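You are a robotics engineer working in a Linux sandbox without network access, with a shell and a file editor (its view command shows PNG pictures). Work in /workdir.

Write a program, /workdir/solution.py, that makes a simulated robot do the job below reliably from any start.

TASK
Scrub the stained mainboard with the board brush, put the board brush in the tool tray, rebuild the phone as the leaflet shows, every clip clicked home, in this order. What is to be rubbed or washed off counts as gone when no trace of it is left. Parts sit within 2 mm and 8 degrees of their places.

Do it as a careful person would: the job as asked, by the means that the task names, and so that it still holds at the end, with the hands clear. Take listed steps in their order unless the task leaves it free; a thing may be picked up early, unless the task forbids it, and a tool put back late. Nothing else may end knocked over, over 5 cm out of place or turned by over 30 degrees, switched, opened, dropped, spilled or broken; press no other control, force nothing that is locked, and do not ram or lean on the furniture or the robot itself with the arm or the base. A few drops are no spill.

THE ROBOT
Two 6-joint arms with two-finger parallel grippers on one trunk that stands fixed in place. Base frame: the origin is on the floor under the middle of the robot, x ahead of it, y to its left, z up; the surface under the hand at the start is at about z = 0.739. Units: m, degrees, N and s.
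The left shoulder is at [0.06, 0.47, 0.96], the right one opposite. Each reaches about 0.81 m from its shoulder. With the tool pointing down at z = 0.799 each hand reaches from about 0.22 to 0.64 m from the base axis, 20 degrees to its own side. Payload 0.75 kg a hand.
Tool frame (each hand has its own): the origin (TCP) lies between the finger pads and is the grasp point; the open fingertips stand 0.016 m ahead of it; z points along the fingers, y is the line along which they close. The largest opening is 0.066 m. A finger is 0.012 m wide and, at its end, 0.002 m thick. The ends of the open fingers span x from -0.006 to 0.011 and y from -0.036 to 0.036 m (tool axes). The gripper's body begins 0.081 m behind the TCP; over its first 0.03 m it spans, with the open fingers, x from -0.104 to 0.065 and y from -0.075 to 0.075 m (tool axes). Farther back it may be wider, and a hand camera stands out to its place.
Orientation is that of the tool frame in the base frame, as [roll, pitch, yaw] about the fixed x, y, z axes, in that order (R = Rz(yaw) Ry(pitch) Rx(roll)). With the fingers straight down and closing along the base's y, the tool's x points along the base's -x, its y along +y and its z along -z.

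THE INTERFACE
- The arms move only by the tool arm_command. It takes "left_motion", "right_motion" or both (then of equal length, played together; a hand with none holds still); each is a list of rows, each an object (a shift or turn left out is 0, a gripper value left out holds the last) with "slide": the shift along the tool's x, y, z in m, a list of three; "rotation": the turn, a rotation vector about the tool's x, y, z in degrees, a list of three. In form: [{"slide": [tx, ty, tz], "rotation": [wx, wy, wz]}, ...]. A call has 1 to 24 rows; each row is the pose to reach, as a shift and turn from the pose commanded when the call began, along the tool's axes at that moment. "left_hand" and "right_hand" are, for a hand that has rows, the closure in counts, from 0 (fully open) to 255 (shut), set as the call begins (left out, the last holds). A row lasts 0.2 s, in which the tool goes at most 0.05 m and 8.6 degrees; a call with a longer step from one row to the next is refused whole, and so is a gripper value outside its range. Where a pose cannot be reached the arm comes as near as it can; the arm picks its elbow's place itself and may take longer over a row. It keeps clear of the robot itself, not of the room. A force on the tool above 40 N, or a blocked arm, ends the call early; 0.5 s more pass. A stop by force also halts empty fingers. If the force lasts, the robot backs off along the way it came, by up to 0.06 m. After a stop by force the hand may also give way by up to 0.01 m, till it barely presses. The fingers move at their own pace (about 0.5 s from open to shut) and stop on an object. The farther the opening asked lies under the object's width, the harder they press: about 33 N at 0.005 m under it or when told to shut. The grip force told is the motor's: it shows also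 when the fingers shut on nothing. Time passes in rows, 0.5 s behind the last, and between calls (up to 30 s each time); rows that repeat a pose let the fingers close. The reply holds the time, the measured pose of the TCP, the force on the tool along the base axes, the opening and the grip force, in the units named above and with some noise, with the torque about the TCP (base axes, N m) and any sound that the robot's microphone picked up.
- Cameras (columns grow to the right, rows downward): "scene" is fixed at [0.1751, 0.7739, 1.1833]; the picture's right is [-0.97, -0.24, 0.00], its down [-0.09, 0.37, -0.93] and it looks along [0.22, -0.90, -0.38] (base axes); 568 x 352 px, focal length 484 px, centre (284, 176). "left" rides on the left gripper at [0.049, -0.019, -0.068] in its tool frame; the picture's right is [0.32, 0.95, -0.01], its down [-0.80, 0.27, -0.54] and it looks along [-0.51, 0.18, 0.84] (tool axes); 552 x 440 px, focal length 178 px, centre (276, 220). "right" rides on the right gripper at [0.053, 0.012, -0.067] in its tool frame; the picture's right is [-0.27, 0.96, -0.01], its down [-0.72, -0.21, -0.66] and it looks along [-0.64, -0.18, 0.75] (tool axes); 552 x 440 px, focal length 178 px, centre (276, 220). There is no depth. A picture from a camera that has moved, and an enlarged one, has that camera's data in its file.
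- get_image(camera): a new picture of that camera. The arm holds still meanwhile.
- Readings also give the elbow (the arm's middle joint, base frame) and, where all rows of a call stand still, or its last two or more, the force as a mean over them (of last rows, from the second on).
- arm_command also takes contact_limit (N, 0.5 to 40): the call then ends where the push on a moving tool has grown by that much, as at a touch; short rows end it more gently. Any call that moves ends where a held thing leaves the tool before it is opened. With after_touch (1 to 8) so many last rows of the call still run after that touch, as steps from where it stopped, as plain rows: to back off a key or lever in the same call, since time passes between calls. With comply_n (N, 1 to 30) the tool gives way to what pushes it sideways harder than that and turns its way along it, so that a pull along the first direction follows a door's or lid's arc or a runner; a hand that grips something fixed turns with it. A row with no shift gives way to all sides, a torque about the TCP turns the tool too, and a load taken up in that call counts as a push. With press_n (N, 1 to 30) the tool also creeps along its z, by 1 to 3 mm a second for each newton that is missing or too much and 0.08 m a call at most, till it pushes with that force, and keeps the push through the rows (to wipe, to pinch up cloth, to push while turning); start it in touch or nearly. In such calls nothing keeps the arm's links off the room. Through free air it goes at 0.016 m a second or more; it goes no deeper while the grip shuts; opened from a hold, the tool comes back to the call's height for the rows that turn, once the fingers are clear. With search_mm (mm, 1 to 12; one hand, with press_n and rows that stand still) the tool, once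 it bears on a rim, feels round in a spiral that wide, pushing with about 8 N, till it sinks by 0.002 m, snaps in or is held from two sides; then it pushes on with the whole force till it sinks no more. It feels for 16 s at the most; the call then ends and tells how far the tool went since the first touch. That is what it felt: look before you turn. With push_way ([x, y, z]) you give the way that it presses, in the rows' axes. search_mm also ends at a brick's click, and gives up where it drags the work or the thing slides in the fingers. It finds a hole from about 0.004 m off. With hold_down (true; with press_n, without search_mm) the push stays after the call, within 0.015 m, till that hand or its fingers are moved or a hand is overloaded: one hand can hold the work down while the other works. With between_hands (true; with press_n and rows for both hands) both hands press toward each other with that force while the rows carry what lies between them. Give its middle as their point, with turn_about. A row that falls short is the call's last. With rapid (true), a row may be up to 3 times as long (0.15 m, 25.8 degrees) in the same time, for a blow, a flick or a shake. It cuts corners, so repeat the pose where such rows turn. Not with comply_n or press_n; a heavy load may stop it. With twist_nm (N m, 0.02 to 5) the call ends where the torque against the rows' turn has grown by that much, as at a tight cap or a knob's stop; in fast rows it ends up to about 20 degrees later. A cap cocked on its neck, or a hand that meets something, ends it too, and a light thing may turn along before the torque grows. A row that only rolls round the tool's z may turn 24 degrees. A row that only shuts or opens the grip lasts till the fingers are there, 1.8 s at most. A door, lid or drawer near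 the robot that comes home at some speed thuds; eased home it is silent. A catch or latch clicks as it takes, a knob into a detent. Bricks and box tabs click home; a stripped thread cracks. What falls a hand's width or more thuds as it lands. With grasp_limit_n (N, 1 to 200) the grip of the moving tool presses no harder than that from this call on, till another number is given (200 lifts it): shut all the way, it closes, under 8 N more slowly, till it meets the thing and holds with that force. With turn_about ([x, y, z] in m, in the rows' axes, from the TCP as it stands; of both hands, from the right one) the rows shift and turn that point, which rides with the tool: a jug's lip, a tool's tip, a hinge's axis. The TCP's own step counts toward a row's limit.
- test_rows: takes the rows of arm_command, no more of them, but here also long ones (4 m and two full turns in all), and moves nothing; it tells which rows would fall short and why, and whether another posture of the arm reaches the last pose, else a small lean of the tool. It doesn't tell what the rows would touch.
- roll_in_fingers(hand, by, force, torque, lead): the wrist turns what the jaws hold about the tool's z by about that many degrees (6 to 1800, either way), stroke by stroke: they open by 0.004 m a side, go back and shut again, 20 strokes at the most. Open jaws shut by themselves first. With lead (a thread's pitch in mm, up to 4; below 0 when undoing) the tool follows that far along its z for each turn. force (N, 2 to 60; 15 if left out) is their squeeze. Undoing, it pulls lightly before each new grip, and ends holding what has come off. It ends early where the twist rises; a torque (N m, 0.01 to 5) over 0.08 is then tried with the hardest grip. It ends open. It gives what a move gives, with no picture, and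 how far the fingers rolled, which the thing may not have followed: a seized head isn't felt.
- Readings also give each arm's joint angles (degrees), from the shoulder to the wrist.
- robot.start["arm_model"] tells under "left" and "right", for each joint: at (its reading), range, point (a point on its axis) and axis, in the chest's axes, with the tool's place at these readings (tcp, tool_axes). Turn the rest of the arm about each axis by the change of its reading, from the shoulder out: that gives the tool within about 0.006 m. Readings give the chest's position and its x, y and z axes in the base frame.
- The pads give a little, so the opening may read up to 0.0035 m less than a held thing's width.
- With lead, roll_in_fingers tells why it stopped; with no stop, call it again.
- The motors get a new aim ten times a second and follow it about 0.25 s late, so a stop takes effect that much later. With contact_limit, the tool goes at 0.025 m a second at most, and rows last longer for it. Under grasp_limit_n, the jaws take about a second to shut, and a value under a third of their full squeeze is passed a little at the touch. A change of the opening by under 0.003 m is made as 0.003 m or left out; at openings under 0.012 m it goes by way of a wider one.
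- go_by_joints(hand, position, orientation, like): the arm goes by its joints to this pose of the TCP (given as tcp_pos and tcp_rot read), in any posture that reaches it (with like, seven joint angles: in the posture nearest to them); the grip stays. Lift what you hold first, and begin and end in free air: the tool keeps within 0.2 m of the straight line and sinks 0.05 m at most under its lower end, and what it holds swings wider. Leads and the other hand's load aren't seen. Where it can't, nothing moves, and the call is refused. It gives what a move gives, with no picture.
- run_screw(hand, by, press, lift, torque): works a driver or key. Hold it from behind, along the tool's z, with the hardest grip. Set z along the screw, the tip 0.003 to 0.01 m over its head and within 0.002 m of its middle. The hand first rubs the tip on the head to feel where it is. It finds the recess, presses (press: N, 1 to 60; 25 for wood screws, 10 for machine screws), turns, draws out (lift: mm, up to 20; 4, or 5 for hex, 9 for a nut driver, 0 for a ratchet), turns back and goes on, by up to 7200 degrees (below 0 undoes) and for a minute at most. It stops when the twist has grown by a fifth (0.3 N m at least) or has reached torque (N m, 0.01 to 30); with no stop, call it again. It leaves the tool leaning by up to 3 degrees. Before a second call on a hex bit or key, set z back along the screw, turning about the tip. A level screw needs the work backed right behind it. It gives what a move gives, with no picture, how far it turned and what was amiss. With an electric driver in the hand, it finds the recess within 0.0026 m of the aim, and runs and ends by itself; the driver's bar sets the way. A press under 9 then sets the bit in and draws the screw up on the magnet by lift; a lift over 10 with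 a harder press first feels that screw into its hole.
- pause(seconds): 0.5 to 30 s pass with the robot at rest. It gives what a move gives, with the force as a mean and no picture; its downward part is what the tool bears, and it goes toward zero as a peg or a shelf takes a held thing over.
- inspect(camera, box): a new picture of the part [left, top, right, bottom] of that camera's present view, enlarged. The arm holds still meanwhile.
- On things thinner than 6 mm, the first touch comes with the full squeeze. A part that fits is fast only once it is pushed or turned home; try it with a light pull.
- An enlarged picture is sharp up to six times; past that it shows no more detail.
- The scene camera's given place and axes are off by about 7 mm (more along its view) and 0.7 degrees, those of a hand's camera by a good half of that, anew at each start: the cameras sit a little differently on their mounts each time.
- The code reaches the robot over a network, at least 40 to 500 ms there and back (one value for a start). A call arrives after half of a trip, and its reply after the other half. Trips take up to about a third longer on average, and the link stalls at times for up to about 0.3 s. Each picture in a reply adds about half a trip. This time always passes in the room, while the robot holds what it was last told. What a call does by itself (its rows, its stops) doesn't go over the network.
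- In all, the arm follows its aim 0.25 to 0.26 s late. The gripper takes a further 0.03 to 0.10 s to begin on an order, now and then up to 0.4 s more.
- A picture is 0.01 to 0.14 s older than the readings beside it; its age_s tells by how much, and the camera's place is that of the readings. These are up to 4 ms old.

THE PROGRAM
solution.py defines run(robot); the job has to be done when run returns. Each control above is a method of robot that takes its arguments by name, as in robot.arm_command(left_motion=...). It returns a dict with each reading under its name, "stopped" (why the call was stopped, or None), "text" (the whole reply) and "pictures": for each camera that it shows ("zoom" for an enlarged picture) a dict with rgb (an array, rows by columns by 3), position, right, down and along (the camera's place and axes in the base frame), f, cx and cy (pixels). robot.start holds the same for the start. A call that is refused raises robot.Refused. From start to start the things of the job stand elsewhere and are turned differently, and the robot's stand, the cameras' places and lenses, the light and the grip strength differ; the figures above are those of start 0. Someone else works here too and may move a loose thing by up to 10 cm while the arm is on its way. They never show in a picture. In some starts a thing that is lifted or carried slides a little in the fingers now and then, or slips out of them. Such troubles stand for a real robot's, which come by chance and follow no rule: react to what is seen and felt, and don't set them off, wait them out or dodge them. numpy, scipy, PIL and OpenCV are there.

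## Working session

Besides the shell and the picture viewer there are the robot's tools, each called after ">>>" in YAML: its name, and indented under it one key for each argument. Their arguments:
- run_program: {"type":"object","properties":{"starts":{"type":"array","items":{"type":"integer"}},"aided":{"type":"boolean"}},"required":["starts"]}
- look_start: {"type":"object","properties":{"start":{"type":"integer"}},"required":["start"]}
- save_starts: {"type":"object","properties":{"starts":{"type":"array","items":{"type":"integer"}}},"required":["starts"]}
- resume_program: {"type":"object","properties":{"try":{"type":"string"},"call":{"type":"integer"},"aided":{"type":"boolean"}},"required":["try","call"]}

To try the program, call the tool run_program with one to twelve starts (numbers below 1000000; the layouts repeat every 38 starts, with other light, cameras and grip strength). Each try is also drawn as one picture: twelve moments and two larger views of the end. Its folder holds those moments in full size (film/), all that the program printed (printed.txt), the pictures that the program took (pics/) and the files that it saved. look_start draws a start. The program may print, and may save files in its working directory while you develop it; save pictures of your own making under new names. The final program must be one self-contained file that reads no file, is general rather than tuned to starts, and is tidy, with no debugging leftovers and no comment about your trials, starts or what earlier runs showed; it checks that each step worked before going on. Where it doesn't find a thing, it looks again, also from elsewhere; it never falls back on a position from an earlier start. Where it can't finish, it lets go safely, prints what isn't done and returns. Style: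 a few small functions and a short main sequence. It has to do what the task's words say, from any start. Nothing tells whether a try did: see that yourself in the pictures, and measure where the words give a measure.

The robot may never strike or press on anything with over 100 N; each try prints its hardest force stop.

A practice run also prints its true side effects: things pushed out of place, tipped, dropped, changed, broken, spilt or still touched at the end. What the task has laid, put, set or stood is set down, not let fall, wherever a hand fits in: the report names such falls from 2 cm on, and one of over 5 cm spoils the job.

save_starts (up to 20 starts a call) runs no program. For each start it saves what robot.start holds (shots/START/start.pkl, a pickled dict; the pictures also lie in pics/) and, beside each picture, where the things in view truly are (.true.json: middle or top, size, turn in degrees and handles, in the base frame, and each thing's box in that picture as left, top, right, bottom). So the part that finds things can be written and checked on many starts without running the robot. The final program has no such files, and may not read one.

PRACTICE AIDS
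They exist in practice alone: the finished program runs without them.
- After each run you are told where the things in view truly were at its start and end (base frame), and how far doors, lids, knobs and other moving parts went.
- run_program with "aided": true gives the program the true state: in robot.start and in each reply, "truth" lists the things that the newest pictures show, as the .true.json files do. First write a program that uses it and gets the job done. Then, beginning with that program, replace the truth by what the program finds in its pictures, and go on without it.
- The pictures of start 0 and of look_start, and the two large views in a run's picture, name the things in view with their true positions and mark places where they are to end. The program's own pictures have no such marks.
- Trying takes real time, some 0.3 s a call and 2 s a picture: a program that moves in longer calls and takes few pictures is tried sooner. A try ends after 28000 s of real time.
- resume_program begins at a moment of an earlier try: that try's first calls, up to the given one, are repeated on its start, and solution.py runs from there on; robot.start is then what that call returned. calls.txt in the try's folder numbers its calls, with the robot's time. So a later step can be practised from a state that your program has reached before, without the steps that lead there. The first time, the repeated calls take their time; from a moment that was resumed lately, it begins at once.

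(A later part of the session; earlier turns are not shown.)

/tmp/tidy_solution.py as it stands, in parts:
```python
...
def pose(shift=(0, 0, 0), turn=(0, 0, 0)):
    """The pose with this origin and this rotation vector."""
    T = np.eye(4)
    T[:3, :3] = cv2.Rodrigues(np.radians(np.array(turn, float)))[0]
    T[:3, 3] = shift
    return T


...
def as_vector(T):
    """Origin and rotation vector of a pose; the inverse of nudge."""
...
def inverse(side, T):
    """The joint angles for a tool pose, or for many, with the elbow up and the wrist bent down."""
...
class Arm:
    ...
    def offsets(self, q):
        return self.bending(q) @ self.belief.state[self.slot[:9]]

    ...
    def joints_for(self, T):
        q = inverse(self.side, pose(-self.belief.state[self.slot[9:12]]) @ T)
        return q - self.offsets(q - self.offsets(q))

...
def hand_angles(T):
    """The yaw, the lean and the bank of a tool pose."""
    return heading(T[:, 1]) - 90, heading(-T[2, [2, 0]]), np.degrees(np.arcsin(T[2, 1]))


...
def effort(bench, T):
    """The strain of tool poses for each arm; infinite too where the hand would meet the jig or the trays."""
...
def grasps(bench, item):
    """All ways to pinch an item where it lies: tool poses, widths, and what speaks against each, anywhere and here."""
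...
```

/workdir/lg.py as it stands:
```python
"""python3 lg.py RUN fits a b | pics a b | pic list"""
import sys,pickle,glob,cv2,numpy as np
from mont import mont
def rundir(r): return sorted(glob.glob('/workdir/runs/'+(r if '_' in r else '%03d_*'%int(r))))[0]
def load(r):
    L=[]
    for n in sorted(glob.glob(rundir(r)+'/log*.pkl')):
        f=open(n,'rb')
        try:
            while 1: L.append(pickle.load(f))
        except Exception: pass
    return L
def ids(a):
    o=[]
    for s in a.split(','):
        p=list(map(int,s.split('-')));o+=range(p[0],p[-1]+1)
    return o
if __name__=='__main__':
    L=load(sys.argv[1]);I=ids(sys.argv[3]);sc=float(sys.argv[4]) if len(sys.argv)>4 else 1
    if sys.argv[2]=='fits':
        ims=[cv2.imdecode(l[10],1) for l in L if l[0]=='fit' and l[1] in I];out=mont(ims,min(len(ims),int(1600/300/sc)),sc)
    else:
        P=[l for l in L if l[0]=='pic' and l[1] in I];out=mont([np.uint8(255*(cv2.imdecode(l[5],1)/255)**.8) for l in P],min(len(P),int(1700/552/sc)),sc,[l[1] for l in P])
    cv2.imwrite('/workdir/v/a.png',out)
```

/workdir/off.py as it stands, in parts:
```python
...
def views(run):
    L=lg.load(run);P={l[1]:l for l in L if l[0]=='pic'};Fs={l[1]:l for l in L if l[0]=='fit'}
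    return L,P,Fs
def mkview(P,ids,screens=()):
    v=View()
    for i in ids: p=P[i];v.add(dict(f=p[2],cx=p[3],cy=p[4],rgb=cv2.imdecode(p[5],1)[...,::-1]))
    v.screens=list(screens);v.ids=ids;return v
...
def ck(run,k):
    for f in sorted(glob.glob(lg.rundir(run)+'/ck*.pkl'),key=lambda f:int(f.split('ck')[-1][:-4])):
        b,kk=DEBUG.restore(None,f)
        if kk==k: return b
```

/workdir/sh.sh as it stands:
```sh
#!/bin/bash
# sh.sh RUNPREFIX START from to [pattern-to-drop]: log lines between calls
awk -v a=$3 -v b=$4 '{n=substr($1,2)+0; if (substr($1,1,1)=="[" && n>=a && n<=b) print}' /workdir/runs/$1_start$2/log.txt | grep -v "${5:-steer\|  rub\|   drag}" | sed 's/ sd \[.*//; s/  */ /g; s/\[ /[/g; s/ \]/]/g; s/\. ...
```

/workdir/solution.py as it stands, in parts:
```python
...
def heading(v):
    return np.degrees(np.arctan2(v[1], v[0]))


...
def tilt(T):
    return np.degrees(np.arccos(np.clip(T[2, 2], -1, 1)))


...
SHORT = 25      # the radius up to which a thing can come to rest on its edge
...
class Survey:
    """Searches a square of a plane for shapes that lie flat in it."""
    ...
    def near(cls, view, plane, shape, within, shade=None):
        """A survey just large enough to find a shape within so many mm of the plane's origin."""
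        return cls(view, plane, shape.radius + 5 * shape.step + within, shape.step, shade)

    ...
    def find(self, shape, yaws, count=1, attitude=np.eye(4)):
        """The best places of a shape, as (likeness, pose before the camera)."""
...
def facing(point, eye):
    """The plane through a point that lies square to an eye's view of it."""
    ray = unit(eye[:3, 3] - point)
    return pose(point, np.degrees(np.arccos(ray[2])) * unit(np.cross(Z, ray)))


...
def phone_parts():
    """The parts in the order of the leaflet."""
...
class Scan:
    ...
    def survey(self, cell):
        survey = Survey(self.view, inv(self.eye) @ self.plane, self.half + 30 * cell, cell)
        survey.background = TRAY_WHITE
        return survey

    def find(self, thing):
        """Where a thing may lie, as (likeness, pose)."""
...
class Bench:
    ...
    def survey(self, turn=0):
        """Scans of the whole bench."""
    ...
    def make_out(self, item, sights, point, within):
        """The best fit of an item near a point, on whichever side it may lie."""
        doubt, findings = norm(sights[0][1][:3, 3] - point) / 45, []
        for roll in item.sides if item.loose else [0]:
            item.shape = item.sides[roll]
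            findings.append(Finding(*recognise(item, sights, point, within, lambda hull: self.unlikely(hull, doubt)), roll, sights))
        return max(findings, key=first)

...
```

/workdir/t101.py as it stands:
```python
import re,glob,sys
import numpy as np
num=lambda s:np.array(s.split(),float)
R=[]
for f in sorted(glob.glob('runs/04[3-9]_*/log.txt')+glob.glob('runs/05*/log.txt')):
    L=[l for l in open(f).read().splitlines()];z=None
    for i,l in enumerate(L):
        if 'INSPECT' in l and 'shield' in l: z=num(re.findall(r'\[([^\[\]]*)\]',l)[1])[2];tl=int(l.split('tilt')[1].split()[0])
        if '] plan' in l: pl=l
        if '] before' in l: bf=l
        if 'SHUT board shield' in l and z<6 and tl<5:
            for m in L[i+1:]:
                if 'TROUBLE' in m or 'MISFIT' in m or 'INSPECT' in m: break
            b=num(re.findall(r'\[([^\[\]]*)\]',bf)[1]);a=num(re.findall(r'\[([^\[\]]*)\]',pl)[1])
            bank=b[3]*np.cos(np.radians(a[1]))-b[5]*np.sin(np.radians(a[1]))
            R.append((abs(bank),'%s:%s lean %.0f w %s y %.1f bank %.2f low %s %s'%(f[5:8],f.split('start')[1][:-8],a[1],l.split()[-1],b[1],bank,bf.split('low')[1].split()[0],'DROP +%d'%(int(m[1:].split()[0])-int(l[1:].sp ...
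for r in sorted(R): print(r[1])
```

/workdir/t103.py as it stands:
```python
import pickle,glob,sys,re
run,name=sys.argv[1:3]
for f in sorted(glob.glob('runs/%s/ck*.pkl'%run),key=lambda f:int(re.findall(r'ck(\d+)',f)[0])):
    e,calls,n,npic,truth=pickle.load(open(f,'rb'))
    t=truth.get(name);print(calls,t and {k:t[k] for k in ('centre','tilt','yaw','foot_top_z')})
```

View /workdir/v/a.png

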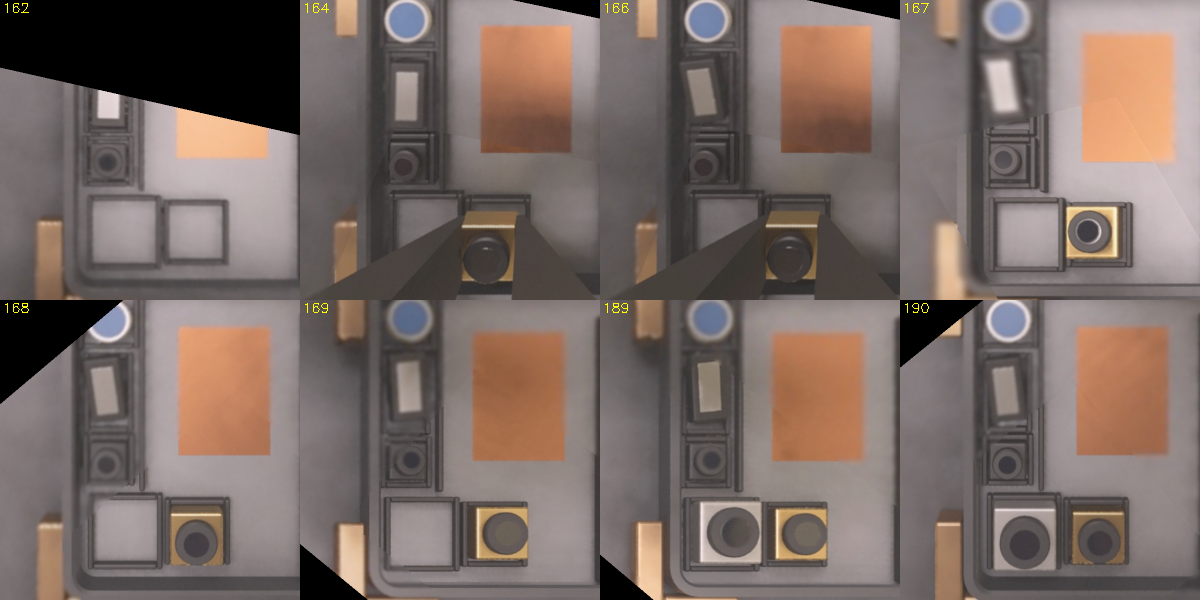

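```bash
cd /workdir; W=170 ./sh.sh 049 436 2280 2350 "steer" | head -20; W=170 ./sh.sh 049 436 1150 1270 | cut -c1-190 | head -40; ls runs/049_start436/room*; cat > t105.py <<'EOF'
from off import *
import time
b=ck('049_start436',11);item=b.parts[8];print(item.name,as_vector(item.pose),as_vector(b.phone.pose),item.stops_made)
goals=[b.phone.pose@T for T in item.ways_in]
starts,widths,against,here=grasps(b,item)
e=effort(b,starts)
for a in (0,1):
    for k in np.argsort(e[a]+against+here)[:6]: print(a,np.round(hand_angles(starts[k])),round(e[a,k],1),round(against[k],1),round(here[k],1),np.round(b.arms[a].joints_for(starts[k])))
print('offs',[a.offsets(np.array([0,62,45,0,45,0])) for a in b.arms])
for k in range(len(starts)):
    q=inverse('right',starts[k])-b.arms[1].offsets(np.array([0,62,45,0,45,0]))
    if against[k]<0.01 and k%6==0: print(np.round(hand_angles(starts[k])),np.round(q))
EOF
timeout 100 python3 t105.py
```

```text
[2303] INSPECT 295 flat battery h280 score 1.28 like 2 [634.6 -254.5 16.1] off 3 tilt 2 yaw 113 true [632 -259.] 0 113.0
[2309] INSPECT 296 flat battery h91 score 1.53 like 2 [636.6 -255.9 14.] off 2 tilt 0 yaw 113 true [632 -259.] 0 113.0
[2316] TROUBLE no arm can carry the flat battery to its place
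[2325] INSPECT 297 flat battery h91 score 1.50 like 2 [636 -256 14.] off 1 tilt 3 yaw 112 true [632 -259.] 0 113.0
[2332] TROUBLE no arm can carry the flat battery to its place
[2341] INSPECT 298 flat battery h91 score 1.54 like 2 [636.7 -255.9 14.1] off 1 tilt 0 yaw 113 true [632 -259.] 0 113.0
[2348] TROUBLE no arm can carry the flat battery to its place
[1152] plan main right direct [-67 -35 0.] [-116 -35 0.] 12.7 cost 4.9
[1162] fit 173 r main q 0.70 s 1.1 [0.24 -1.34 -0.12 0.31 0.17 0.13]
[1163] TEXT ["right hand out of reach, approached as far as the arm can: row 6 (row 6: the arm would meet the robot's body; short by 0.004 m and 0.0 degrees)"]
[1166] fit 174 r main q 0.71 s 1.4 [-1.26 -0.45 -0.64 0.11 -0.07 -0.02]
[1167] TEXT ["right hand out of reach, approached as far as the arm can: row 3 (row 3: the arm would meet the robot's body; short by 0.008 m and 0.0 degrees)"]
[1169] TEXT ["right hand out of reach, approached as far as the arm can: row 6 (row 6: the arm would meet the robot's body; short by 0.007 m and 0.0 degrees)"]
[1172] fit 175 r main q 0.69 s 0.9 [0.04 -0.45 -2.7 0.06 -0 -0.01]
[1173] TEXT ["right hand out of reach, approached as far as the arm can: row 9 (row 9: the arm would meet the robot's body; short by 0.008 m and 0.0 degrees)"]
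[1175] TEXT ["right hand out of reach, approached as far as the arm can: row 1 (row 1: the arm would meet the robot's body; short by 0.004 m and 0.0 degrees)"]
[1177] TEXT ["right hand out of reach, approached as far as the arm can: row 1 (row 1: the arm would meet the robot's body; short by 0.007 m and 1.0 degrees)"]
[1179] TEXT ["right hand out of reach, approached as far as the arm can: row 1 (row 1: the arm would meet the robot's body; short by 0.009 m and 1.0 degrees)"]
[1182] TEXT ["right hand out of reach, approached as far as the arm can: row 1 (row 1: the arm would meet the robot's body; short by 0.011 m and 1.0 degrees)"]
[1184] TEXT ["right hand out of reach, approached as far as the arm can: row 1 (row 1: the arm would meet the robot's body; short by 0.011 m and 1.0 degrees)"]
[1186] TEXT ["right hand out of reach, approached as far as the arm can: row 1 (row 1: the arm would meet the robot's body; short by 0.014 m and 1.0 degrees)"]
[1188] TEXT ["right hand out of reach, approached as far as the arm can: row 1 (row 1: the arm would meet the robot's body; short by 0.016 m and 1.0 degrees)"]
[1190] TEXT ["right hand out of reach, approached as far as the arm can: row 1 (row 1: the arm would meet the robot's body; short by 0.017 m and 1.0 degrees)"]
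[1192] TEXT ["right hand out of reach, approached as far as the arm can: row 1 (row 1: the arm would meet the robot's body; short by 0.017 m and 1.0 degrees)"]
[1194] TEXT ["right hand out of reach, approached as far as the arm can: row 1 (row 1: the arm would meet the robot's body; short by 0.018 m and 1.0 degrees)"]
[1196] TEXT ["right hand out of reach, approached as far as the arm can: row 1 (row 1: the arm would meet the robot's body; short by 0.017 m and 2.0 degrees)"]
[1198] TEXT ["right hand out of reach, approached as far as the arm can: row 1 (row 1: the arm would meet the robot's body; short by 0.018 m and 2.0 degrees)"]
[1200] TEXT ["right hand out of reach, approached as far as the arm can: row 1 (row 1: the arm would meet the robot's body; short by 0.019 m and 2.0 degrees)"]
[1202] TROUBLE the fingers do not get over the main
[1212] INSPECT 176 main h56 score 1.58 like 2 [225.2 20.9 -1.9] off 1 tilt 1 yaw -157 true [221 19.] 0 114.0
[1219] plan main right direct [-247 35 0.] [64 35 -0.] 12.7 cost 4.9
[1226] TEXT ["right hand out of reach, approached as far as the arm can: row 12 (row 12: the arm would meet the robot's body; short by 0.006 m and 1.0 degrees)"]
[1228] fit 177 r main q 0.62 s 0.9 [-1.21 -2.91 -1.35 -0.11 -0.05 0.14]
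[1231] fit 178 r main q 0.61 s 1.5 [0.64 -0.1 0.59 0.06 0.15 -0.19]
[1232] TEXT ["right hand out of reach, approached as far as the arm can: row 5 (row 5: the arm would meet the robot's body; short by 0.004 m and 0.0 degrees)"]
[1234] TEXT ["right hand out of reach, approached as far as the arm can: row 4 (row 4: the arm would meet the robot's body; short by 0.008 m and 0.0 degrees)"]
[1236] fit 179 r main q 0.54 s 1.7 [-0.44 -1.85 -2.01 -0.11 -0.05 0.03]
[1237] TEXT ["right hand out of reach, approached as far as the arm can: row 1 (row 1: the arm would meet the robot's body; short by 0.018 m and 2.0 degrees)"]
[1239] TEXT ["right hand out of reach, approached as far as the arm can: row 1 (row 1: the arm would meet the robot's body; short by 0.019 m and 2.0 degrees)"]
[1241] TEXT ["right hand out of reach, approached as far as the arm can: row 1 (row 1: the arm would meet the robot's body; short by 0.019 m and 2.0 degrees)"]
[1244] TEXT ["right hand out of reach, approached as far as the arm can: row 1 (row 1: the arm would meet the robot's body; short by 0.021 m and 2.0 degrees)"]
[1246] TEXT ["right hand out of reach, approached as far as the arm can: row 1 (row 1: the arm would meet the robot's body; short by 0.017 m and 2.0 degrees)"]
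[1248] TEXT ["right hand out of reach, approached as far as the arm can: row 1 (row 1: the arm would meet the robot's body; short by 0.017 m and 2.0 degrees)"]
[1250] TEXT ["right hand out of reach, approached as far as the arm can: row 1 (row 1: the arm would meet the robot's body; short by 0.017 m and 2.0 degrees)"]
[1252] TEXT ["right hand out of reach, approached as far as the arm can: row 1 (row 1: the arm would meet the robot's body; short by 0.015 m and 2.0 degrees)"]
[1254] TEXT ["right hand out of reach, approached as far as the arm can: row 1 (row 1: the arm would meet the robot's body; short by 0.016 m and 2.0 degrees)"]
[1256] TEXT ["right hand out of reach, approached as far as the arm can: row 1 (row 1: the arm would meet the robot's body; short by 0.017 m and 2.0 degrees)"]
runs/049_start436/room1152.png
runs/049_start436/room1219.png
runs/049_start436/room1280.png
runs/049_start436/room1348.png
runs/049_start436/room1449.png
runs/049_start436/room1515.png
runs/049_start436/room1581.png
runs/049_start436/room1647.png
runs/049_start436/room169.png
runs/049_start436/room1790.png
runs/049_start436/room2036.png
runs/049_start436/room2316.png
runs/049_start436/room2332.png
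runs/049_start436/room2348.png
runs/049_start436/room2364.png
runs/049_start436/room2380.png
runs/049_start436/room2396.png
runs/049_start436/room2412.png
runs/049_start436/room2428.png
runs/049_start436/room2444.png
runs/049_start436/room2460.png
runs/049_start436/room2476.png
runs/049_start436/room2492.png
runs/049_start436/room2508.png
runs/049_start436/room2524.png
runs/049_start436/room2540.png
runs/049_start436/room2556.png
runs/049_start436/room2572.png
runs/049_start436/room2588.png
runs/049_start436/room2604.png
runs/049_start436/room2620.png
runs/049_start436/room2978.png
runs/049_start436/room3293.png
runs/049_start436/room3359.png
runs/049_start436/room3439.png
runs/049_start436/room3513.png
runs/049_start436/room3699.png
runs/049_start436/room625.png
runs/049_start436/room736.png
runs/049_start436/room958.png
runs/049_start436/room997.png
flat battery [ 636.61 -255.88  751.45    0.      0.    113.26] [ 525.79  -62.88  757.43   -0.06   -0.08 -115.9 ] 20Traceback (most recent call last):
  File "/workdir/t105.py", line 5, in <module>
    starts,widths,against,here=grasps(b,item)
                               ~~~~~~^^^^^^^^
  File "/workdir/solution.py", line 1348, in grasps
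    centre, closing = apply(item.pose, [grip.x, grip.y, item.waist]), (item.pose @ spin(grip.yaw * Z))[:3, 1]
                                        ^^^^^^
AttributeError: 'tuple' object has no attribute 'x'
```

```bash
cd /workdir; sed -i 's/^goals=/item.grips=[Grip(*g) for g in item.grips]\ngoals=/' t105.py; cat >> t105.py <<'EOF'
ends=np.array(goals)[:,None]@inv(item.pose)@starts
c=effort(b,ends)
for a in (0,1):
    print('end arm',a)
    for k in np.argsort(c[a].min(0))[:40:4]: print(np.round(hand_angles(ends[0,k])),round(c[a,:,k].min(),1),'start',np.round(hand_angles(starts[k])),e[:,k])
EOF
timeout 100 python3 t105.py
```

```text
flat battery [ 636.61 -255.88  751.45    0.      0.    113.26] [ 525.79  -62.88  757.43   -0.06   -0.08 -115.9 ] 20
0 [-247.  -40.    0.] inf 0.0 0.0 [ 47.  81.  11.  20.  51. 158.]
0 [-247.  -40.    0.] inf 0.9 0.0 [ 47.  81.  11.  20.  51. 158.]
0 [-247.  -40.    0.] inf 0.9 0.0 [ 47.  81.  11.  20.  51. 158.]
0 [-67. -40.   0.] inf 0.0 0.0 [ 52.  81.  11.  -6. 128. -15.]
0 [-67. -40.   0.] inf 0.9 0.0 [ 52.  81.  11.  -6. 128. -15.]
0 [-67. -40.   0.] inf 0.9 0.0 [ 52.  81.  11.  -6. 128. -15.]
1 [-247.  -40.    0.] inf 0.0 0.0 [ 33.  82.  12. -40.  94. -78.]
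1 [-247.  -40.    0.] inf 0.9 0.0 [ 33.  82.  12. -40.  93. -79.]
1 [-247.  -40.    0.] inf 0.9 0.0 [ 34.  82.  12. -40.  94. -78.]
1 [-67. -40.   0.] inf 0.0 0.0 [ 8. 82. 12. 38. 97. 77.]
1 [-67. -40.   0.] inf 0.9 0.0 [ 8. 82. 12. 38. 97. 78.]
1 [-67. -40.   0.] inf 0.9 0.0 [ 8. 82. 12. 38. 98. 77.]
offs [array([ 1.55,  0.07, -0.17, -5.12, -1.6 , -1.5 ]), array([-0.27,  0.05, -0.43,  0.89, -0.11, -1.67])]
[-247.  -40.    0.] [ 33.  82.  12. -40.  94. -78.]
[-247.  -35.    0.] [ 32.  81.  12. -35.  93. -80.]
[-247.  -30.    0.] [ 31.  80.  12. -31.  92. -81.]
[-247.  -25.    0.] [ 29.  80.  12. -26.  92. -83.]
[-247.  -20.    0.] [ 28.  79.  12. -21.  91. -84.]
[-247.  -15.    0.] [ 26.  78.  12. -16.  91. -86.]
[-247.  -10.    0.] [ 24.  78.  12. -11.  91. -88.]
[-247.   -5.    0.] [ 23.  78.  12.  -6.  91. -89.]
[-247.    0.    0.] [ 21.  78.  12.  -1.  91. -91.]
[-247.    5.    0.] [ 19.  78.  12.   4.  91. -93.]
[-247.   10.    0.] [ 17.  78.  12.   9.  92. -94.]
[-247.   15.    0.] [ 16.  78.  12.  14.  92. -96.]
[-247.   20.    0.] [ 14.  79.  12.  19.  93. -97.]
[-247.   25.    0.] [ 13.  79.  12.  24.  94. -98.]
[-247.   30.    0.] [  11.   80.   12.   28.   95. -100.]
[-247.   35.    0.] [  10.   81.   12.   33.   96. -101.]
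[-247.   40.    0.] [   9.   82.   12.   38.   97. -102.]
[-247.   45.    0.] [   7.   83.   12.   42.   98. -103.]
[-247.   50.    0.] [   6.   84.   12.   47.  100. -104.]
end arm 0
[-116.  -40.    0.] inf start [-247.  -40.    0.] [inf inf]
[ 64. -40.  -0.] inf start [-67. -40.   0.] [inf inf]
[-116.  -35.    0.] inf start [-247.  -35.    0.] [inf inf]
[-116.  -30.    0.] inf start [-247.  -30.    0.] [inf inf]
[ 64. -30.  -0.] inf start [-67. -30.   0.] [inf inf]
[-116.  -25.    0.] inf start [-247.  -25.    0.] [inf inf]
[-116.  -20.    0.] inf start [-247.  -20.    0.] [inf inf]
[ 64. -20.  -0.] inf start [-67. -20.   0.] [inf inf]
[-116.  -15.    0.] inf start [-247.  -15.    0.] [inf inf]
[-116.  -10.    0.] inf start [-247.  -10.    0.] [inf inf]
end arm 1
[64. -0. -0.] 0.0 start [-67.   0.   0.] [inf inf]
[64.  5. -0.] 0.0 start [-67.   5.   0.] [inf inf]
[64. 15. -0.] 0.1 start [-67.  15.   0.] [inf inf]
[64. 10. -0.] 0.1 start [-67.  10.   0.] [inf inf]
[64. 10. -0.] 0.1 start [-67.  10.   0.] [inf inf]
[64. -0. -0.] 0.1 start [-67.   0.   0.] [inf inf]
[64. 15. -0.] 0.2 start [-67.  15.   0.] [inf inf]
[64. 20. -0.] 0.2 start [-67.  20.   0.] [inf inf]
[64. 15. -0.] 0.2 start [-67.  15.   0.] [inf inf]
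[64. 20. -0.] 0.2 start [-67.  20.   0.] [inf inf]
```

View /workdir/runs/049_start436/room2620.png

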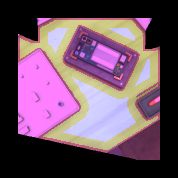

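```bash
cd /workdir; grep "main cam" runs/049_start442/log.txt | grep -v "  fit" | cut -c1-150 | head -40; timeout 60 python3 t103.py 049_start442 "main camera" | sed -n '1p;6,8p'
```

```text
[1085 1742s] CHECKPOINT 6 main camera cpu 290
[1094 1762s] INSPECT 151 main camera h280 score 0.40 like 2 [430.5 339.   23.6] off 22 tilt 102 yaw 96 true [453. 344.] 0 76.0
[1103 1783s] INSPECT 152 main camera h280 score 0.84 like 2 [ 484.5 -381.9   14. ] off 14 tilt 170 yaw -75 true [453. 344.] 0 76.0
[1109 1798s] INSPECT 153 main camera h56 score 0.69 like 2 [ 484.2 -380.    13.3] off 1 tilt 174 yaw -76 true [453. 344.] 0 76.0
[1115 1816s] INSPECT 154 main camera h56 score 0.66 like 4 [ 484.2 -380.    13.2] off 1 tilt 173 yaw 14 true [453. 344.] 0 76.0
[1124 1847s] INSPECT 155 main camera h280 score 0.58 like 2 [391.4  88.    9.1] off 1 tilt 8 yaw 11 true [453. 344.] 0 76.0
[1133 1868s] INSPECT 156 main camera h280 score 0.83 like 2 [ 626.6 -278.6   31.7] off 16 tilt 124 yaw -97 true [453. 344.] 0 76.0
[1139 1886s] INSPECT 157 main camera h56 score 0.37 like 2 [ 639.5 -293.5   17.4] off 23 tilt 8 yaw 4 true [453. 344.] 0 76.0
[1145 1904s] INSPECT 158 main camera h280 score 0.58 like 2 [ 419.1 -200.     5.3] off 19 tilt 164 yaw -86 true [453. 344.] 0 76.0
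[1241 2021s] INSPECT 159 main camera h280 score 0.62 like 2 [ 326.4 -131.9   20.8] off 4 tilt 9 yaw 93 true [453. 344.] 0 76.0
[1250 2042s] INSPECT 160 main camera h280 score 0.72 like 2 [389.9  88.8  17. ] off 4 tilt 165 yaw 17 true [453. 344.] 0 76.0
[1259 2064s] INSPECT 161 main camera h280 score 0.61 like 2 [ 646.  -261.3    5. ] off 33 tilt 161 yaw -77 true [453. 344.] 0 76.0
[1268 2086s] INSPECT 162 main camera h280 score 0.61 like 2 [467.7 102.3   8.3] off 9 tilt 106 yaw -163 true [453. 344.] 0 76.0
[1274 2103s] INSPECT 163 main camera h280 score 1.26 like 2 [379.5 144.5  20.6] off 4 tilt 161 yaw -76 true [453. 344.] 0 76.0
[1280 2118s] INSPECT 164 main camera h56 score 0.96 like 2 [388.3 146.2  18.9] off 7 tilt 176 yaw -76 true [453. 344.] 0 76.0
[1286 2135s] INSPECT 165 main camera h56 score 0.86 like 4 [375.3 142.9  19.1] off 6 tilt 178 yaw 15 true [453. 344.] 0 76.0
[1292 2170s] INSPECT 166 main camera h280 score 1.17 like 2 [380.9 235.2  17.8] off 1 tilt 176 yaw -79 true [453. 344.] 0 76.0
[1298 2185s] INSPECT 167 main camera h56 score 0.96 like 2 [380.2 235.8  18.9] off 1 tilt 145 yaw -77 true [453. 344.] 0 76.0
[1304 2202s] INSPECT 168 main camera h56 score 1.05 like 4 [380.5 235.   17.9] off 0 tilt 177 yaw -78 true [453. 344.] 0 76.0
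[1313 2247s] INSPECT 169 main camera h280 score 0.57 like 2 [ 590.  -280.5   14.4] off 4 tilt 39 yaw -136 true [453. 344.] 0 76.0
[1322 2268s] INSPECT 170 main camera h280 score 0.50 like 2 [511.3   8.   18.9] off 18 tilt 165 yaw 5 true [453. 344.] 0 76.0
[1418 2385s] INSPECT 171 main camera h280 score 0.80 like 2 [390.9  87.7  12.8] off 3 tilt 149 yaw 22 true [453. 344.] 0 76.0
[1427 2406s] INSPECT 172 main camera h280 score 0.92 like 2 [ 484.2 -381.    15.9] off 14 tilt 159 yaw 13 true [453. 344.] 0 76.0
[1433 2422s] INSPECT 173 main camera h56 score 0.71 like 2 [ 484.  -380.1   13.6] off 3 tilt 172 yaw 14 true [453. 344.] 0 76.0
[1439 2439s] INSPECT 174 main camera h56 score 0.68 like 4 [ 484.1 -379.6   13.2] off 4 tilt 174 yaw 14 true [453. 344.] 0 76.0
[1446 2468s] INSPECT 175 main camera h280 score 0.90 like 2 [ 484.2 -381.    15.5] off 0 tilt 157 yaw -167 true [453. 344.] 0 76.0
[1452 2484s] INSPECT 176 main camera h56 score 0.83 like 2 [ 483.5 -378.9   15.2] off 5 tilt 160 yaw 13 true [453. 344.] 0 76.0
[1458 2503s] INSPECT 177 main camera h56 score 0.70 like 4 [ 484.  -379.6   13.2] off 4 tilt 174 yaw 14 true [453. 344.] 0 76.0
[1464 2532s] INSPECT 178 main camera h280 score 0.69 like 2 [ 519.9 -165.4   21.7] off 8 tilt 146 yaw 3 true [453. 344.] 0 76.0
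[1474 2554s] INSPECT 179 main camera h280 score 1.07 like 2 [381.1 235.   16.7] off 22 tilt 172 yaw -78 true [453. 344.] 0 76.0
[1480 2571s] INSPECT 180 main camera h56 score 0.75 like 2 [380.4 234.3  13.2] off 1 tilt 3 yaw -79 true [453. 344.] 0 76.0
[1486 2587s] INSPECT 181 main camera h56 score 1.05 like 4 [380.3 234.8  18. ] off 1 tilt 177 yaw 12 true [453. 344.] 0 76.0
[1495 2632s] INSPECT 182 main camera h280 score 0.93 like 2 [ 468.7 -134.    23.8] off 16 tilt 148 yaw 99 true [453. 344.] 0 76.0
[1503 2650s] INSPECT 185 main camera h56 score 1.00 like 2 [ 481.  -132.    26.6] off 9 tilt 174 yaw -176 true [453. 344.] 0 76.0
[1511 2668s] INSPECT 188 main camera h56 score 0.84 like 4 [ 466.6 -132.    25.3] off 5 tilt 177 yaw 93 true [453. 344.] 0 76.0
[1520 2702s] INSPECT 189 main camera h280 score 0.76 like 2 [369.8 208.2  20.2] off 18 tilt 174 yaw -169 true [453. 344.] 0 76.0
[1526 2720s] INSPECT 190 main camera h280 score 0.61 like 2 [762.8  96.8  -9.6] off 41 tilt 10 yaw -4 true [453. 344.] 0 76.0
[1526 2720s] FAILED main camera the main camera is nowhere to be seen
[2837 4571s] END main camera [-417.1    8.8  -20.   163. ] tilt 0 want [-63.5  22.    3.4]
169 {'centre': [0.453, 0.344, 0.739], 'tilt': 0, 'yaw': 76.0, 'foot_top_z': [0.735, 0.742]}
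971 {'centre': [0.453, 0.344, 0.739], 'tilt': 0, 'yaw': 76.0, 'foot_top_z': [0.735, 0.742]}
1085 {'centre': [0.453, 0.344, 0.739], 'tilt': 0, 'yaw': 76.0, 'foot_top_z': [0.735, 0.742]}
1529 {'centre': [0.453, 0.344, 0.739], 'tilt': 0, 'yaw': 76.0, 'foot_top_z': [0.735, 0.742]}
```

```bash
cd /workdir; W=150 ./sh.sh 049 445 1960 4200 "steer\|fit " | cut -c1-150 | head -90
```

```text
[1976] FEEL board shield -0.54 lean 10 right [-1.2 -0.7 4.5]
[1981] before [0.09 0.72 -0.62 -0.29 -0.08 0.16] low -1.38 [-0.3 0.6 -1.4]
[1982] SHUT board shield 31.8 of 32.4
[1985] rose 21.2
[1987] load 0.79 0.79
[1988] TEXT ['stopped in row 14 (right hand): the held thing left the tool; the commanded pose is now the measured one']
[1988] TROUBLE stopped in row 14 (right hand): the held thing left the tool; the commanded pose is now the measured one
[1997] INSPECT 309 board shield h78 score 0.63 like 2 [444.4 -232.5 17.2] off 8 tilt 12 yaw 88 true [440 -266.] 24 -110.0
[2003] CHANGES [21.23 11.13]
[2009] INSPECT 310 board shield h78 score 0.62 like 2 [432.8 -269.9 9.4] off 4 tilt 20 yaw -32 true [440 -266.] 24 -110.0
[2015] INSPECT 311 board shield h78 score 0.44 like 2 [403.5 -391.6 17.5] off 13 tilt 22 yaw -92 true [440 -266.] 24 -110.0
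[2028] INSPECT 312 board shield h280 score 0.67 like 2 [557.7 -236.8 11.1] off 9 tilt 5 yaw 86 true [440 -266.] 24 -110.0
[2034] INSPECT 313 board shield h280 score 0.72 like 2 [507 -237.1 17.] off 15 tilt 179 yaw 87 true [440 -266.] 24 -110.0
[2047] INSPECT 314 board shield h280 score 0.78 like 2 [534.3 -235.1 5.9] off 19 tilt 167 yaw 85 true [440 -266.] 24 -110.0
[2053] INSPECT 315 board shield h280 score 0.63 like 2 [515.3 -233.3 5.1] off 10 tilt 173 yaw 87 true [440 -266.] 24 -110.0
[2059] INSPECT 316 board shield h78 score 0.63 like 2 [449.1 -232.7 18.4] off 8 tilt 15 yaw 87 true [440 -266.] 24 -110.0
[2156] INSPECT 317 board shield h280 score 0.67 like 2 [559.7 -236.2 9.] off 11 tilt 3 yaw 87 true [440 -266.] 24 -110.0
[2162] INSPECT 318 board shield h280 score 0.70 like 2 [559.9 -236.2 7.4] off 13 tilt 2 yaw 87 true [440 -266.] 24 -110.0
[2171] INSPECT 319 board shield h280 score 0.71 like 2 [560.6 93.5 7.9] off 23 tilt 3 yaw -4 true [440 -266.] 24 -110.0
[2177] INSPECT 320 board shield h280 score 0.84 like 2 [545.4 77.9 10.9] off 25 tilt 179 yaw -93 true [440 -266.] 24 -110.0
[2183] INSPECT 321 board shield h78 score 0.92 like 2 [538.9 83.1 16.8] off 8 tilt 179 yaw -93 true [440 -266.] 24 -110.0
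[2189] INSPECT 322 board shield h280 score 0.69 like 2 [409.4 246.4 18.5] off 8 tilt 165 yaw -3 true [440 -266.] 24 -110.0
[2198] INSPECT 323 board shield h280 score 0.98 like 2 [760.7 -283.3 19.3] off 10 tilt 178 yaw -100 true [440 -266.] 24 -110.0
[2204] INSPECT 324 board shield h78 score 0.53 like 2 [741.1 -276.7 15.4] off 21 tilt 18 yaw -92 true [440 -266.] 24 -110.0
[2213] INSPECT 325 board shield h280 score 0.77 like 2 [372.6 102.7 13.3] off 11 tilt 164 yaw 177 true [440 -266.] 24 -110.0
[2222] INSPECT 326 board shield h280 score 0.91 like 2 [547.9 -455.7 9.5] off 20 tilt 179 yaw -93 true [440 -266.] 24 -110.0
[2228] INSPECT 327 board shield h78 score 0.96 like 2 [547.6 -455.1 8.9] off 1 tilt 179 yaw -93 true [440 -266.] 24 -110.0
[2324] INSPECT 328 board shield h280 score 0.67 like 2 [558.9 -236.4 9.7] off 11 tilt 4 yaw 86 true [440 -266.] 24 -110.0
[2330] INSPECT 329 board shield h280 score 0.85 like 2 [527.9 -399.8 19.2] off 20 tilt 179 yaw -99 true [440 -266.] 24 -110.0
[2336] INSPECT 330 board shield h78 score 0.82 like 2 [522.7 -398 22.] off 5 tilt 176 yaw -99 true [440 -266.] 24 -110.0
[2345] INSPECT 331 board shield h280 score 0.69 like 2 [564.6 187.4 10.1] off 26 tilt 174 yaw -0 true [440 -266.] 24 -110.0
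[2354] INSPECT 332 board shield h280 score 0.68 like 2 [558.6 -236.3 10.] off 22 tilt 4 yaw 87 true [440 -266.] 24 -110.0
[2363] INSPECT 333 board shield h280 score 0.72 like 2 [569.4 218.6 0.1] off 9 tilt 163 yaw -3 true [440 -266.] 24 -110.0
[2369] INSPECT 334 board shield h280 score 0.72 like 2 [376.1 155.2 2.] off 18 tilt 177 yaw 177 true [440 -266.] 24 -110.0
[2375] INSPECT 335 board shield h280 score 0.85 like 2 [568 270.2 12.6] off 18 tilt 179 yaw -3 true [440 -266.] 24 -110.0
[2381] INSPECT 336 board shield h78 score 0.97 like 2 [567.3 269.9 12.6] off 1 tilt 179 yaw -3 true [440 -266.] 24 -110.0
[2390] INSPECT 337 board shield h280 score 0.74 like 2 [367 -227.2 4.9] off 19 tilt 162 yaw 89 true [440 -266.] 24 -110.0
[2397] plan board shield right STOP [-3 -20 1.] [65 25 0.] 32.4 cost 17.9
[2419] FEEL board shield -4.74 lean -20 right [-11.7 0.6 3.9]
[2437] before [1.21 -0.31 0.23 -0.23 -0.56 0.43] low -0.16 [2.8 -0.4 -1.7]
[2438] SHUT board shield 16.6 of 32.4
[2441] rose 12.0
[2444] TROUBLE the board shield does not come away freely
[2454] INSPECT 343 board shield h78 score 0.98 like 2 [547.3 -452.4 8.7] off 15 tilt 178 yaw -92 true [439 -265.] 23 -109.0
[2462] CHANGES [3.1 2.97 1.91 1.66 1.51]
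[2468] INSPECT 344 board shield h78 score 0.64 like 2 [431.6 -269 8.9] off 4 tilt 22 yaw -30 true [439 -265.] 23 -109.0
[2474] INSPECT 345 board shield h78 score 0.47 like 2 [415.1 -392.4 13.4] off 18 tilt 174 yaw -2 true [439 -265.] 23 -109.0
[2480] INSPECT 346 board shield h78 score 0.65 like 2 [555.5 -232.9 8.5] off 14 tilt 1 yaw 87 true [439 -265.] 23 -109.0
[2486] INSPECT 347 board shield h78 score 0.42 like 2 [440.3 -293.4 23.9] off 20 tilt 16 yaw -93 true [439 -265.] 23 -109.0
[2492] INSPECT 348 board shield h78 score 0.34 like 2 [542.5 -309.1 17.5] off 13 tilt 0 yaw 81 true [439 -265.] 23 -109.0
[2498] INSPECT 349 board shield h78 score 0.74 like 2 [536.1 -484.7 7.2] off 14 tilt 178 yaw 87 true [439 -265.] 23 -109.0
[2511] INSPECT 350 board shield h280 score 0.93 like 2 [548.1 -453.3 8.7] off 19 tilt 178 yaw -93 true [439 -265.] 23 -109.0
[2517] INSPECT 351 board shield h78 score 0.98 like 2 [547.6 -452.5 8.6] off 1 tilt 178 yaw -92 true [439 -265.] 23 -109.0
[2523] INSPECT 352 board shield h280 score 0.75 like 2 [497.2 -450.7 10.7] off 23 tilt 176 yaw -93 true [439 -265.] 23 -109.0
[2536] INSPECT 353 board shield h280 score 0.92 like 2 [547.7 -453.3 10.2] off 20 tilt 178 yaw -92 true [439 -265.] 23 -109.0
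[2542] INSPECT 354 board shield h78 score 0.97 like 2 [547.4 -452.4 9.] off 1 tilt 178 yaw -92 true [439 -265.] 23 -109.0
[2549] INSPECT 355 board shield h280 score 0.93 like 2 [548.1 -453.2 9.] off 1 tilt 179 yaw -93 true [439 -265.] 23 -109.0
[2555] INSPECT 356 board shield h78 score 0.96 like 2 [547.6 -452.5 9.] off 1 tilt 178 yaw -92 true [439 -265.] 23 -109.0
[2561] INSPECT 357 board shield h78 score 0.97 like 2 [547.4 -452.3 9.1] off 15 tilt 179 yaw -93 true [439 -265.] 23 -109.0
[2568] plan board shield right STOP [-3 20 1.] [-61 -35 0.] 32.4 cost 18.6
[2582] TROUBLE the board shield is not where it was
[2591] INSPECT 360 board shield h78 score 0.98 like 2 [547.4 -452.2 9.1] off 1 tilt 179 yaw -93 true [439 -265.] 23 -109.0
[2599] CHANGES []
[2605] INSPECT 361 board shield h78 score 0.59 like 2 [430.7 -272.8 7.3] off 7 tilt 23 yaw 5 true [439 -265.] 23 -109.0
[2611] INSPECT 362 board shield h78 score 0.49 like 2 [415.4 -392.3 12.4] off 18 tilt 175 yaw -3 true [439 -265.] 23 -109.0
[2617] INSPECT 363 board shield h78 score 0.67 like 2 [558 -233 8.3] off 14 tilt 2 yaw 87 true [439 -265.] 23 -109.0
[2623] INSPECT 364 board shield h78 score 0.44 like 2 [440.7 -293.3 22.9] off 20 tilt 13 yaw -93 true [439 -265.] 23 -109.0
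[2629] INSPECT 365 board shield h78 score 0.34 like 2 [547 -310.3 21.2] off 13 tilt 12 yaw 82 true [439 -265.] 23 -109.0
[2635] INSPECT 366 board shield h78 score 0.54 like 2 [536.7 -484.6 9.6] off 14 tilt 11 yaw 87 true [439 -265.] 23 -109.0
[2648] INSPECT 367 board shield h280 score 0.92 like 2 [547.8 -453 9.9] off 19 tilt 178 yaw -92 true [439 -265.] 23 -109.0
[2654] INSPECT 368 board shield h78 score 0.98 like 2 [547.8 -452.5 8.6] off 0 tilt 178 yaw -92 true [439 -265.] 23 -109.0
[2660] INSPECT 369 board shield h280 score 0.78 like 2 [487.1 -450.4 5.9] off 18 tilt 178 yaw -93 true [439 -265.] 23 -109.0
[2673] INSPECT 370 board shield h280 score 0.92 like 2 [547.8 -453 10.1] off 19 tilt 178 yaw -93 true [439 -265.] 23 -109.0
[2679] INSPECT 371 board shield h78 score 0.92 like 2 [547.2 -452.3 9.2] off 1 tilt 178 yaw -92 true [439 -265.] 23 -109.0
[2685] INSPECT 372 board shield h280 score 0.80 like 2 [527.4 -397.7 18.9] off 22 tilt 179 yaw -99 true [439 -265.] 23 -109.0
[2691] INSPECT 373 board shield h78 score 0.93 like 2 [547.2 -452.4 9.2] off 0 tilt 178 yaw -92 true [439 -265.] 23 -109.0
[2788] INSPECT 374 board shield h280 score 0.75 like 2 [533.9 -231.9 4.3] off 18 tilt 165 yaw 85 true [439 -265.] 23 -109.0
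[2797] INSPECT 375 board shield h280 score 0.78 like 2 [537.2 90.7 28.4] off 5 tilt 168 yaw -98 true [439 -265.] 23 -109.0
[2803] INSPECT 376 board shield h280 score 0.74 like 2 [565 118.8 -1.5] off 10 tilt 158 yaw -3 true [439 -265.] 23 -109.0
[2809] INSPECT 377 board shield h280 score 0.64 like 2 [409.6 246.5 19.5] off 8 tilt 175 yaw -3 true [439 -265.] 23 -109.0
[2818] INSPECT 378 board shield h280 score 0.82 like 2 [547 -248.3 24.5] off 30 tilt 163 yaw 82 true [439 -265.] 23 -109.0
[2824] INSPECT 379 board shield h78 score 0.69 like 2 [552.9 -236.3 15.9] off 13 tilt 6 yaw 86 true [439 -265.] 23 -109.0
[2830] INSPECT 380 board shield h280 score 0.91 like 2 [547.8 -453.1 9.6] off 21 tilt 179 yaw -93 true [439 -265.] 23 -109.0
[2836] INSPECT 381 board shield h78 score 0.93 like 2 [547.4 -452.6 9.3] off 1 tilt 178 yaw -92 true [439 -265.] 23 -109.0
[2845] INSPECT 382 board shield h280 score 0.82 like 2 [373.4 101.3 12.4] off 14 tilt 177 yaw 177 true [439 -265.] 23 -109.0
[2851] INSPECT 383 board shield h78 score 0.83 like 2 [376.4 101.4 6.9] off 3 tilt 179 yaw 177 true [439 -265.] 23 -109.0
[2857] INSPECT 384 board shield h280 score 0.42 like 2 [392.3 -39 20.7] off 23 tilt 12 yaw -3 true [439 -265.] 23 -109.0
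[2951] INSPECT 385 board shield h280 score 0.67 like 2 [556.2 -236 13.] off 8 tilt 2 yaw 87 true [439 -265.] 23 -109.0
[2957] INSPECT 386 board shield h280 score 0.69 like 2 [557.2 -234.6 11.] off 22 tilt 3 yaw 87 true [439 -265.] 23 -109.0
[2966] INSPECT 387 board shield h280 score 0.74 like 2 [570.2 224 -1.2] off 35 tilt 162 yaw -3 true [439 -265.] 23 -109.0
```

```bash
cd /workdir; cat > t106.py <<'EOF'
# t106.py run:id ... the raw pictures of inspections
from off import *
out=[]
for a in sys.argv[1:]:
    r,ids=a.split(':');L,P,F=views(r)
    for k in map(int,ids.split(',')):
        for v in F[k][3]:
            im=cv2.resize(cv2.imdecode(P[v[0]][5],1),(400,319),interpolation=cv2.INTER_AREA);cv2.putText(im,str(k),(2,12),0,.45,(0,255,255));out.append(im)
out+=[0*out[0]]*(-len(out)%4)
cv2.imwrite('v/a.png',np.vstack([np.hstack(out[i:i+4]) for i in range(0,len(out),4)]))
EOF
timeout 100 python3 t106.py 049_start442:151 049_start445:309,310,344
```

```text
(no output)
```

View /workdir/v/a.png

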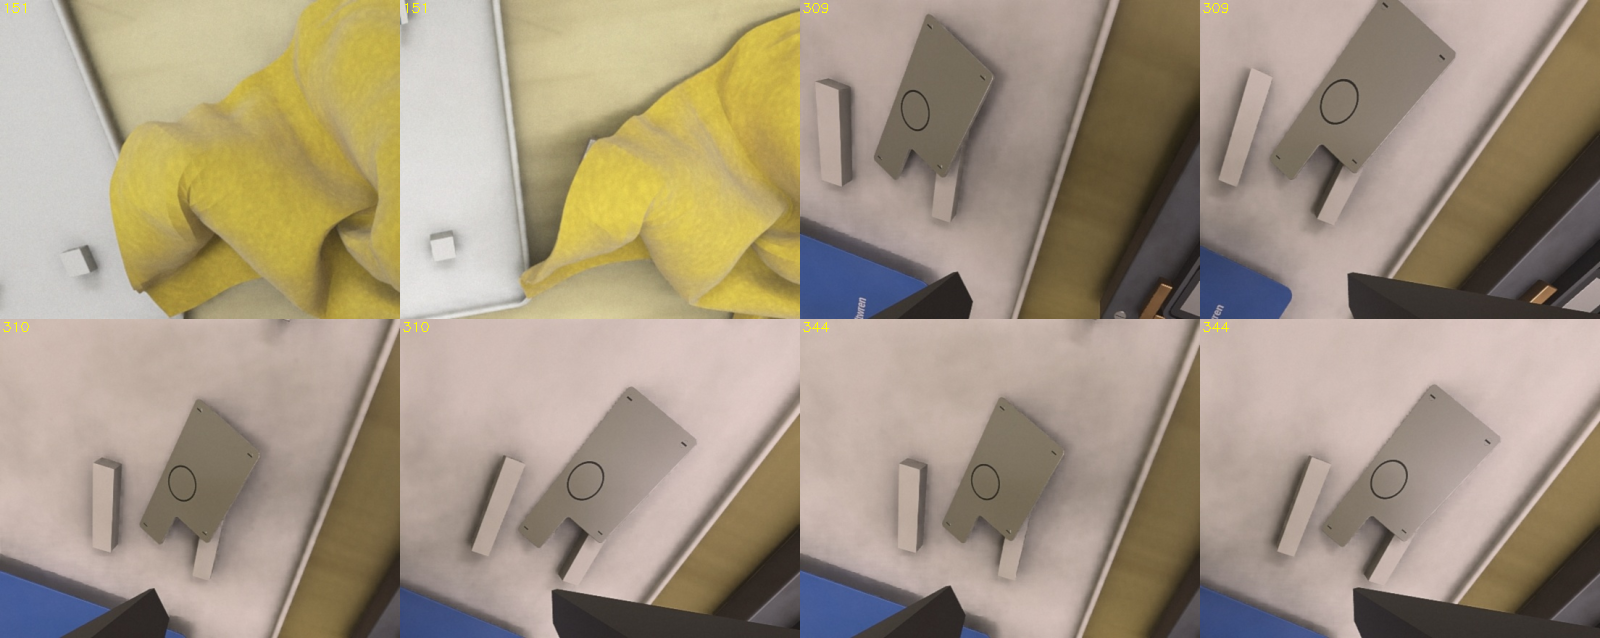

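```bash
cd /workdir; timeout 60 python3 t101.py | grep "^049"; cat > t107.py <<'EOF'
from off import *
import solution as S,time
L,P,F=views('049_start445');b=ck('049_start445',12);item=phone_parts()[10];item.loose=True
def guesses(thing, view, eye, point, within):
    shape, lies = thing.shape, thing.lies()
    slopes = [650 / shape.radius * axis for axis in (X, -X, Y, -Y) if thing.loose and SHORT < shape.radius < 60]
    flat, square_on = (Survey.near(view, inv(eye) @ plane, shape, within) for plane in (pose(point), facing(point, eye)))
    sloping = [Survey.near(view, inv(eye) @ pose(point, slope), shape, within, shade) for slope in slopes for shade in SH]
    found = [(flat if tilt(attitude) % 180 == 0 else square_on).find(shape, yaws, 1, attitude)[0] for attitude, yaws in lies]
    r=[(likeness, eye @ T) for likeness, T in found + [survey.find(shape, lies[0][1])[0] for survey in sloping]]
    print('   ',[(round(float(l),2),round(heading(T[:,0]))) for l,T in r])
    return r
S.guesses=guesses
for SH in ((None,2.4),):
  for k in (310,344,361,309):
    f=F[k];sights=[(mkview(P,i,s),e) for i,s,e in zip(f[3],f[4],f[5])];t=time.time()
    r=b.make_out(item,sights,f[6],16 if k!=309 else 20)
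    print(SH,k,round(r.score,2),as_vector(r.pose)[:3],round(tilt(r.pose)),round(heading(r.pose[:,0])),'%.1fs'%(time.time()-t))
EOF
timeout 200 python3 -u t107.py; ls shots/24 shots/24/pics
```

```text
049:426 lean 15 w 32.4 y -0.5 bank 0.04 low 0.28 
049:434 lean 25 w 32.4 y -0.9 bank 0.08 low 0.23 
049:437 lean 25 w 32.4 y -0.4 bank 0.10 low 0.19 
049:420 lean 20 w 32.4 y 0.3 bank 0.11 low 0.13 
049:420 lean 0 w 32.4 y 0.0 bank -0.13 low 0.90 DROP +2
049:436 lean 35 w 32.4 y 0.2 bank -0.13 low 0.28 
049:424 lean 0 w 32.4 y -0.3 bank -0.18 low 0.14 
049:443 lean -10 w 32.4 y -0.9 bank 0.22 low 0.04 
    [(0.27, -30), (0.24, -96), (0.33, 7), (0.49, -112), (0.27, -40), (0.54, -112), (0.22, 77), (0.45, -110), (0.26, -36), (0.53, -106)]
    [(0.34, -30), (0.22, -4), (0.35, -25), (0.6, -108), (0.25, 7), (0.4, -116), (0.28, -32), (0.49, -103), (0.31, -4), (0.46, -114)]
(None, 2.4) 310 1.24 [ 440.02 -267.86  742.01] 24 -110 4.7s
    [(0.29, -38), (0.26, -96), (0.32, 18), (0.5, -112), (0.28, -40), (0.54, -112), (0.22, 85), (0.44, -110), (0.28, -28), (0.53, -106)]
    [(0.36, -30), (0.17, 138), (0.37, -25), (0.56, -108), (0.25, -22), (0.38, -112), (0.3, -32), (0.48, -103), (0.31, -4), (0.43, -114)]
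(None, 2.4) 344 1.2 [ 438.96 -266.78  741.62] 23 -109 4.9s
    [(0.28, -42), (0.26, -96), (0.31, 18), (0.51, -112), (0.27, -40), (0.54, -112), (0.22, 85), (0.45, -110), (0.27, -28), (0.53, -106)]
    [(0.35, -30), (0.18, 138), (0.36, -25), (0.56, -108), (0.26, -25), (0.38, -112), (0.3, -32), (0.47, -103), (0.31, -32), (0.43, -114)]
(None, 2.4) 361 1.19 [ 438.9  -266.81  741.57] 23 -109 4.9s
    [(0.4, 88), (0.46, 88), (0.36, 88), (0.27, -18), (0.4, 88), (0.33, -108), (0.39, 88), (0.32, -110), (0.37, 88), (0.25, -20)]
    [(0.35, 88), (0.45, 88), (0.34, 88), (0.25, -116), (0.33, 84), (0.3, 88), (0.34, 95), (0.22, -81), (0.36, 77), (0.31, 66)]
(None, 2.4) 309 0.81 [ 450.98 -232.61  742.23] 169 87 4.7s
shots/24:
pics
start.pkl

shots/24/pics:
000_left.json
000_left.png
000_left.true.json
000_right.json
000_right.png
000_right.true.json
000_scene.json
000_scene.png
000_scene.true.json
```

>>> save_starts:
  starts: [2000,2038,2076,2114,2152,2190,2228,2266]

```text
shots/2000: start.pkl, pics/000_scene.true.json, pics/000_right.true.json, pics/000_left.true.json
shots/2038: start.pkl, pics/000_scene.true.json, pics/000_right.true.json, pics/000_left.true.json
shots/2076: start.pkl, pics/000_scene.true.json, pics/000_right.true.json, pics/000_left.true.json
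shots/2114: start.pkl, pics/000_scene.true.json, pics/000_right.true.json, pics/000_left.true.json
shots/2152: start.pkl, pics/000_scene.true.json, pics/000_right.true.json, pics/000_left.true.json
shots/2190: start.pkl, pics/000_scene.true.json, pics/000_right.true.json, pics/000_left.true.json
shots/2228: start.pkl, pics/000_scene.true.json, pics/000_right.true.json, pics/000_left.true.json
shots/2266: start.pkl, pics/000_scene.true.json, pics/000_right.true.json, pics/000_left.true.json
```

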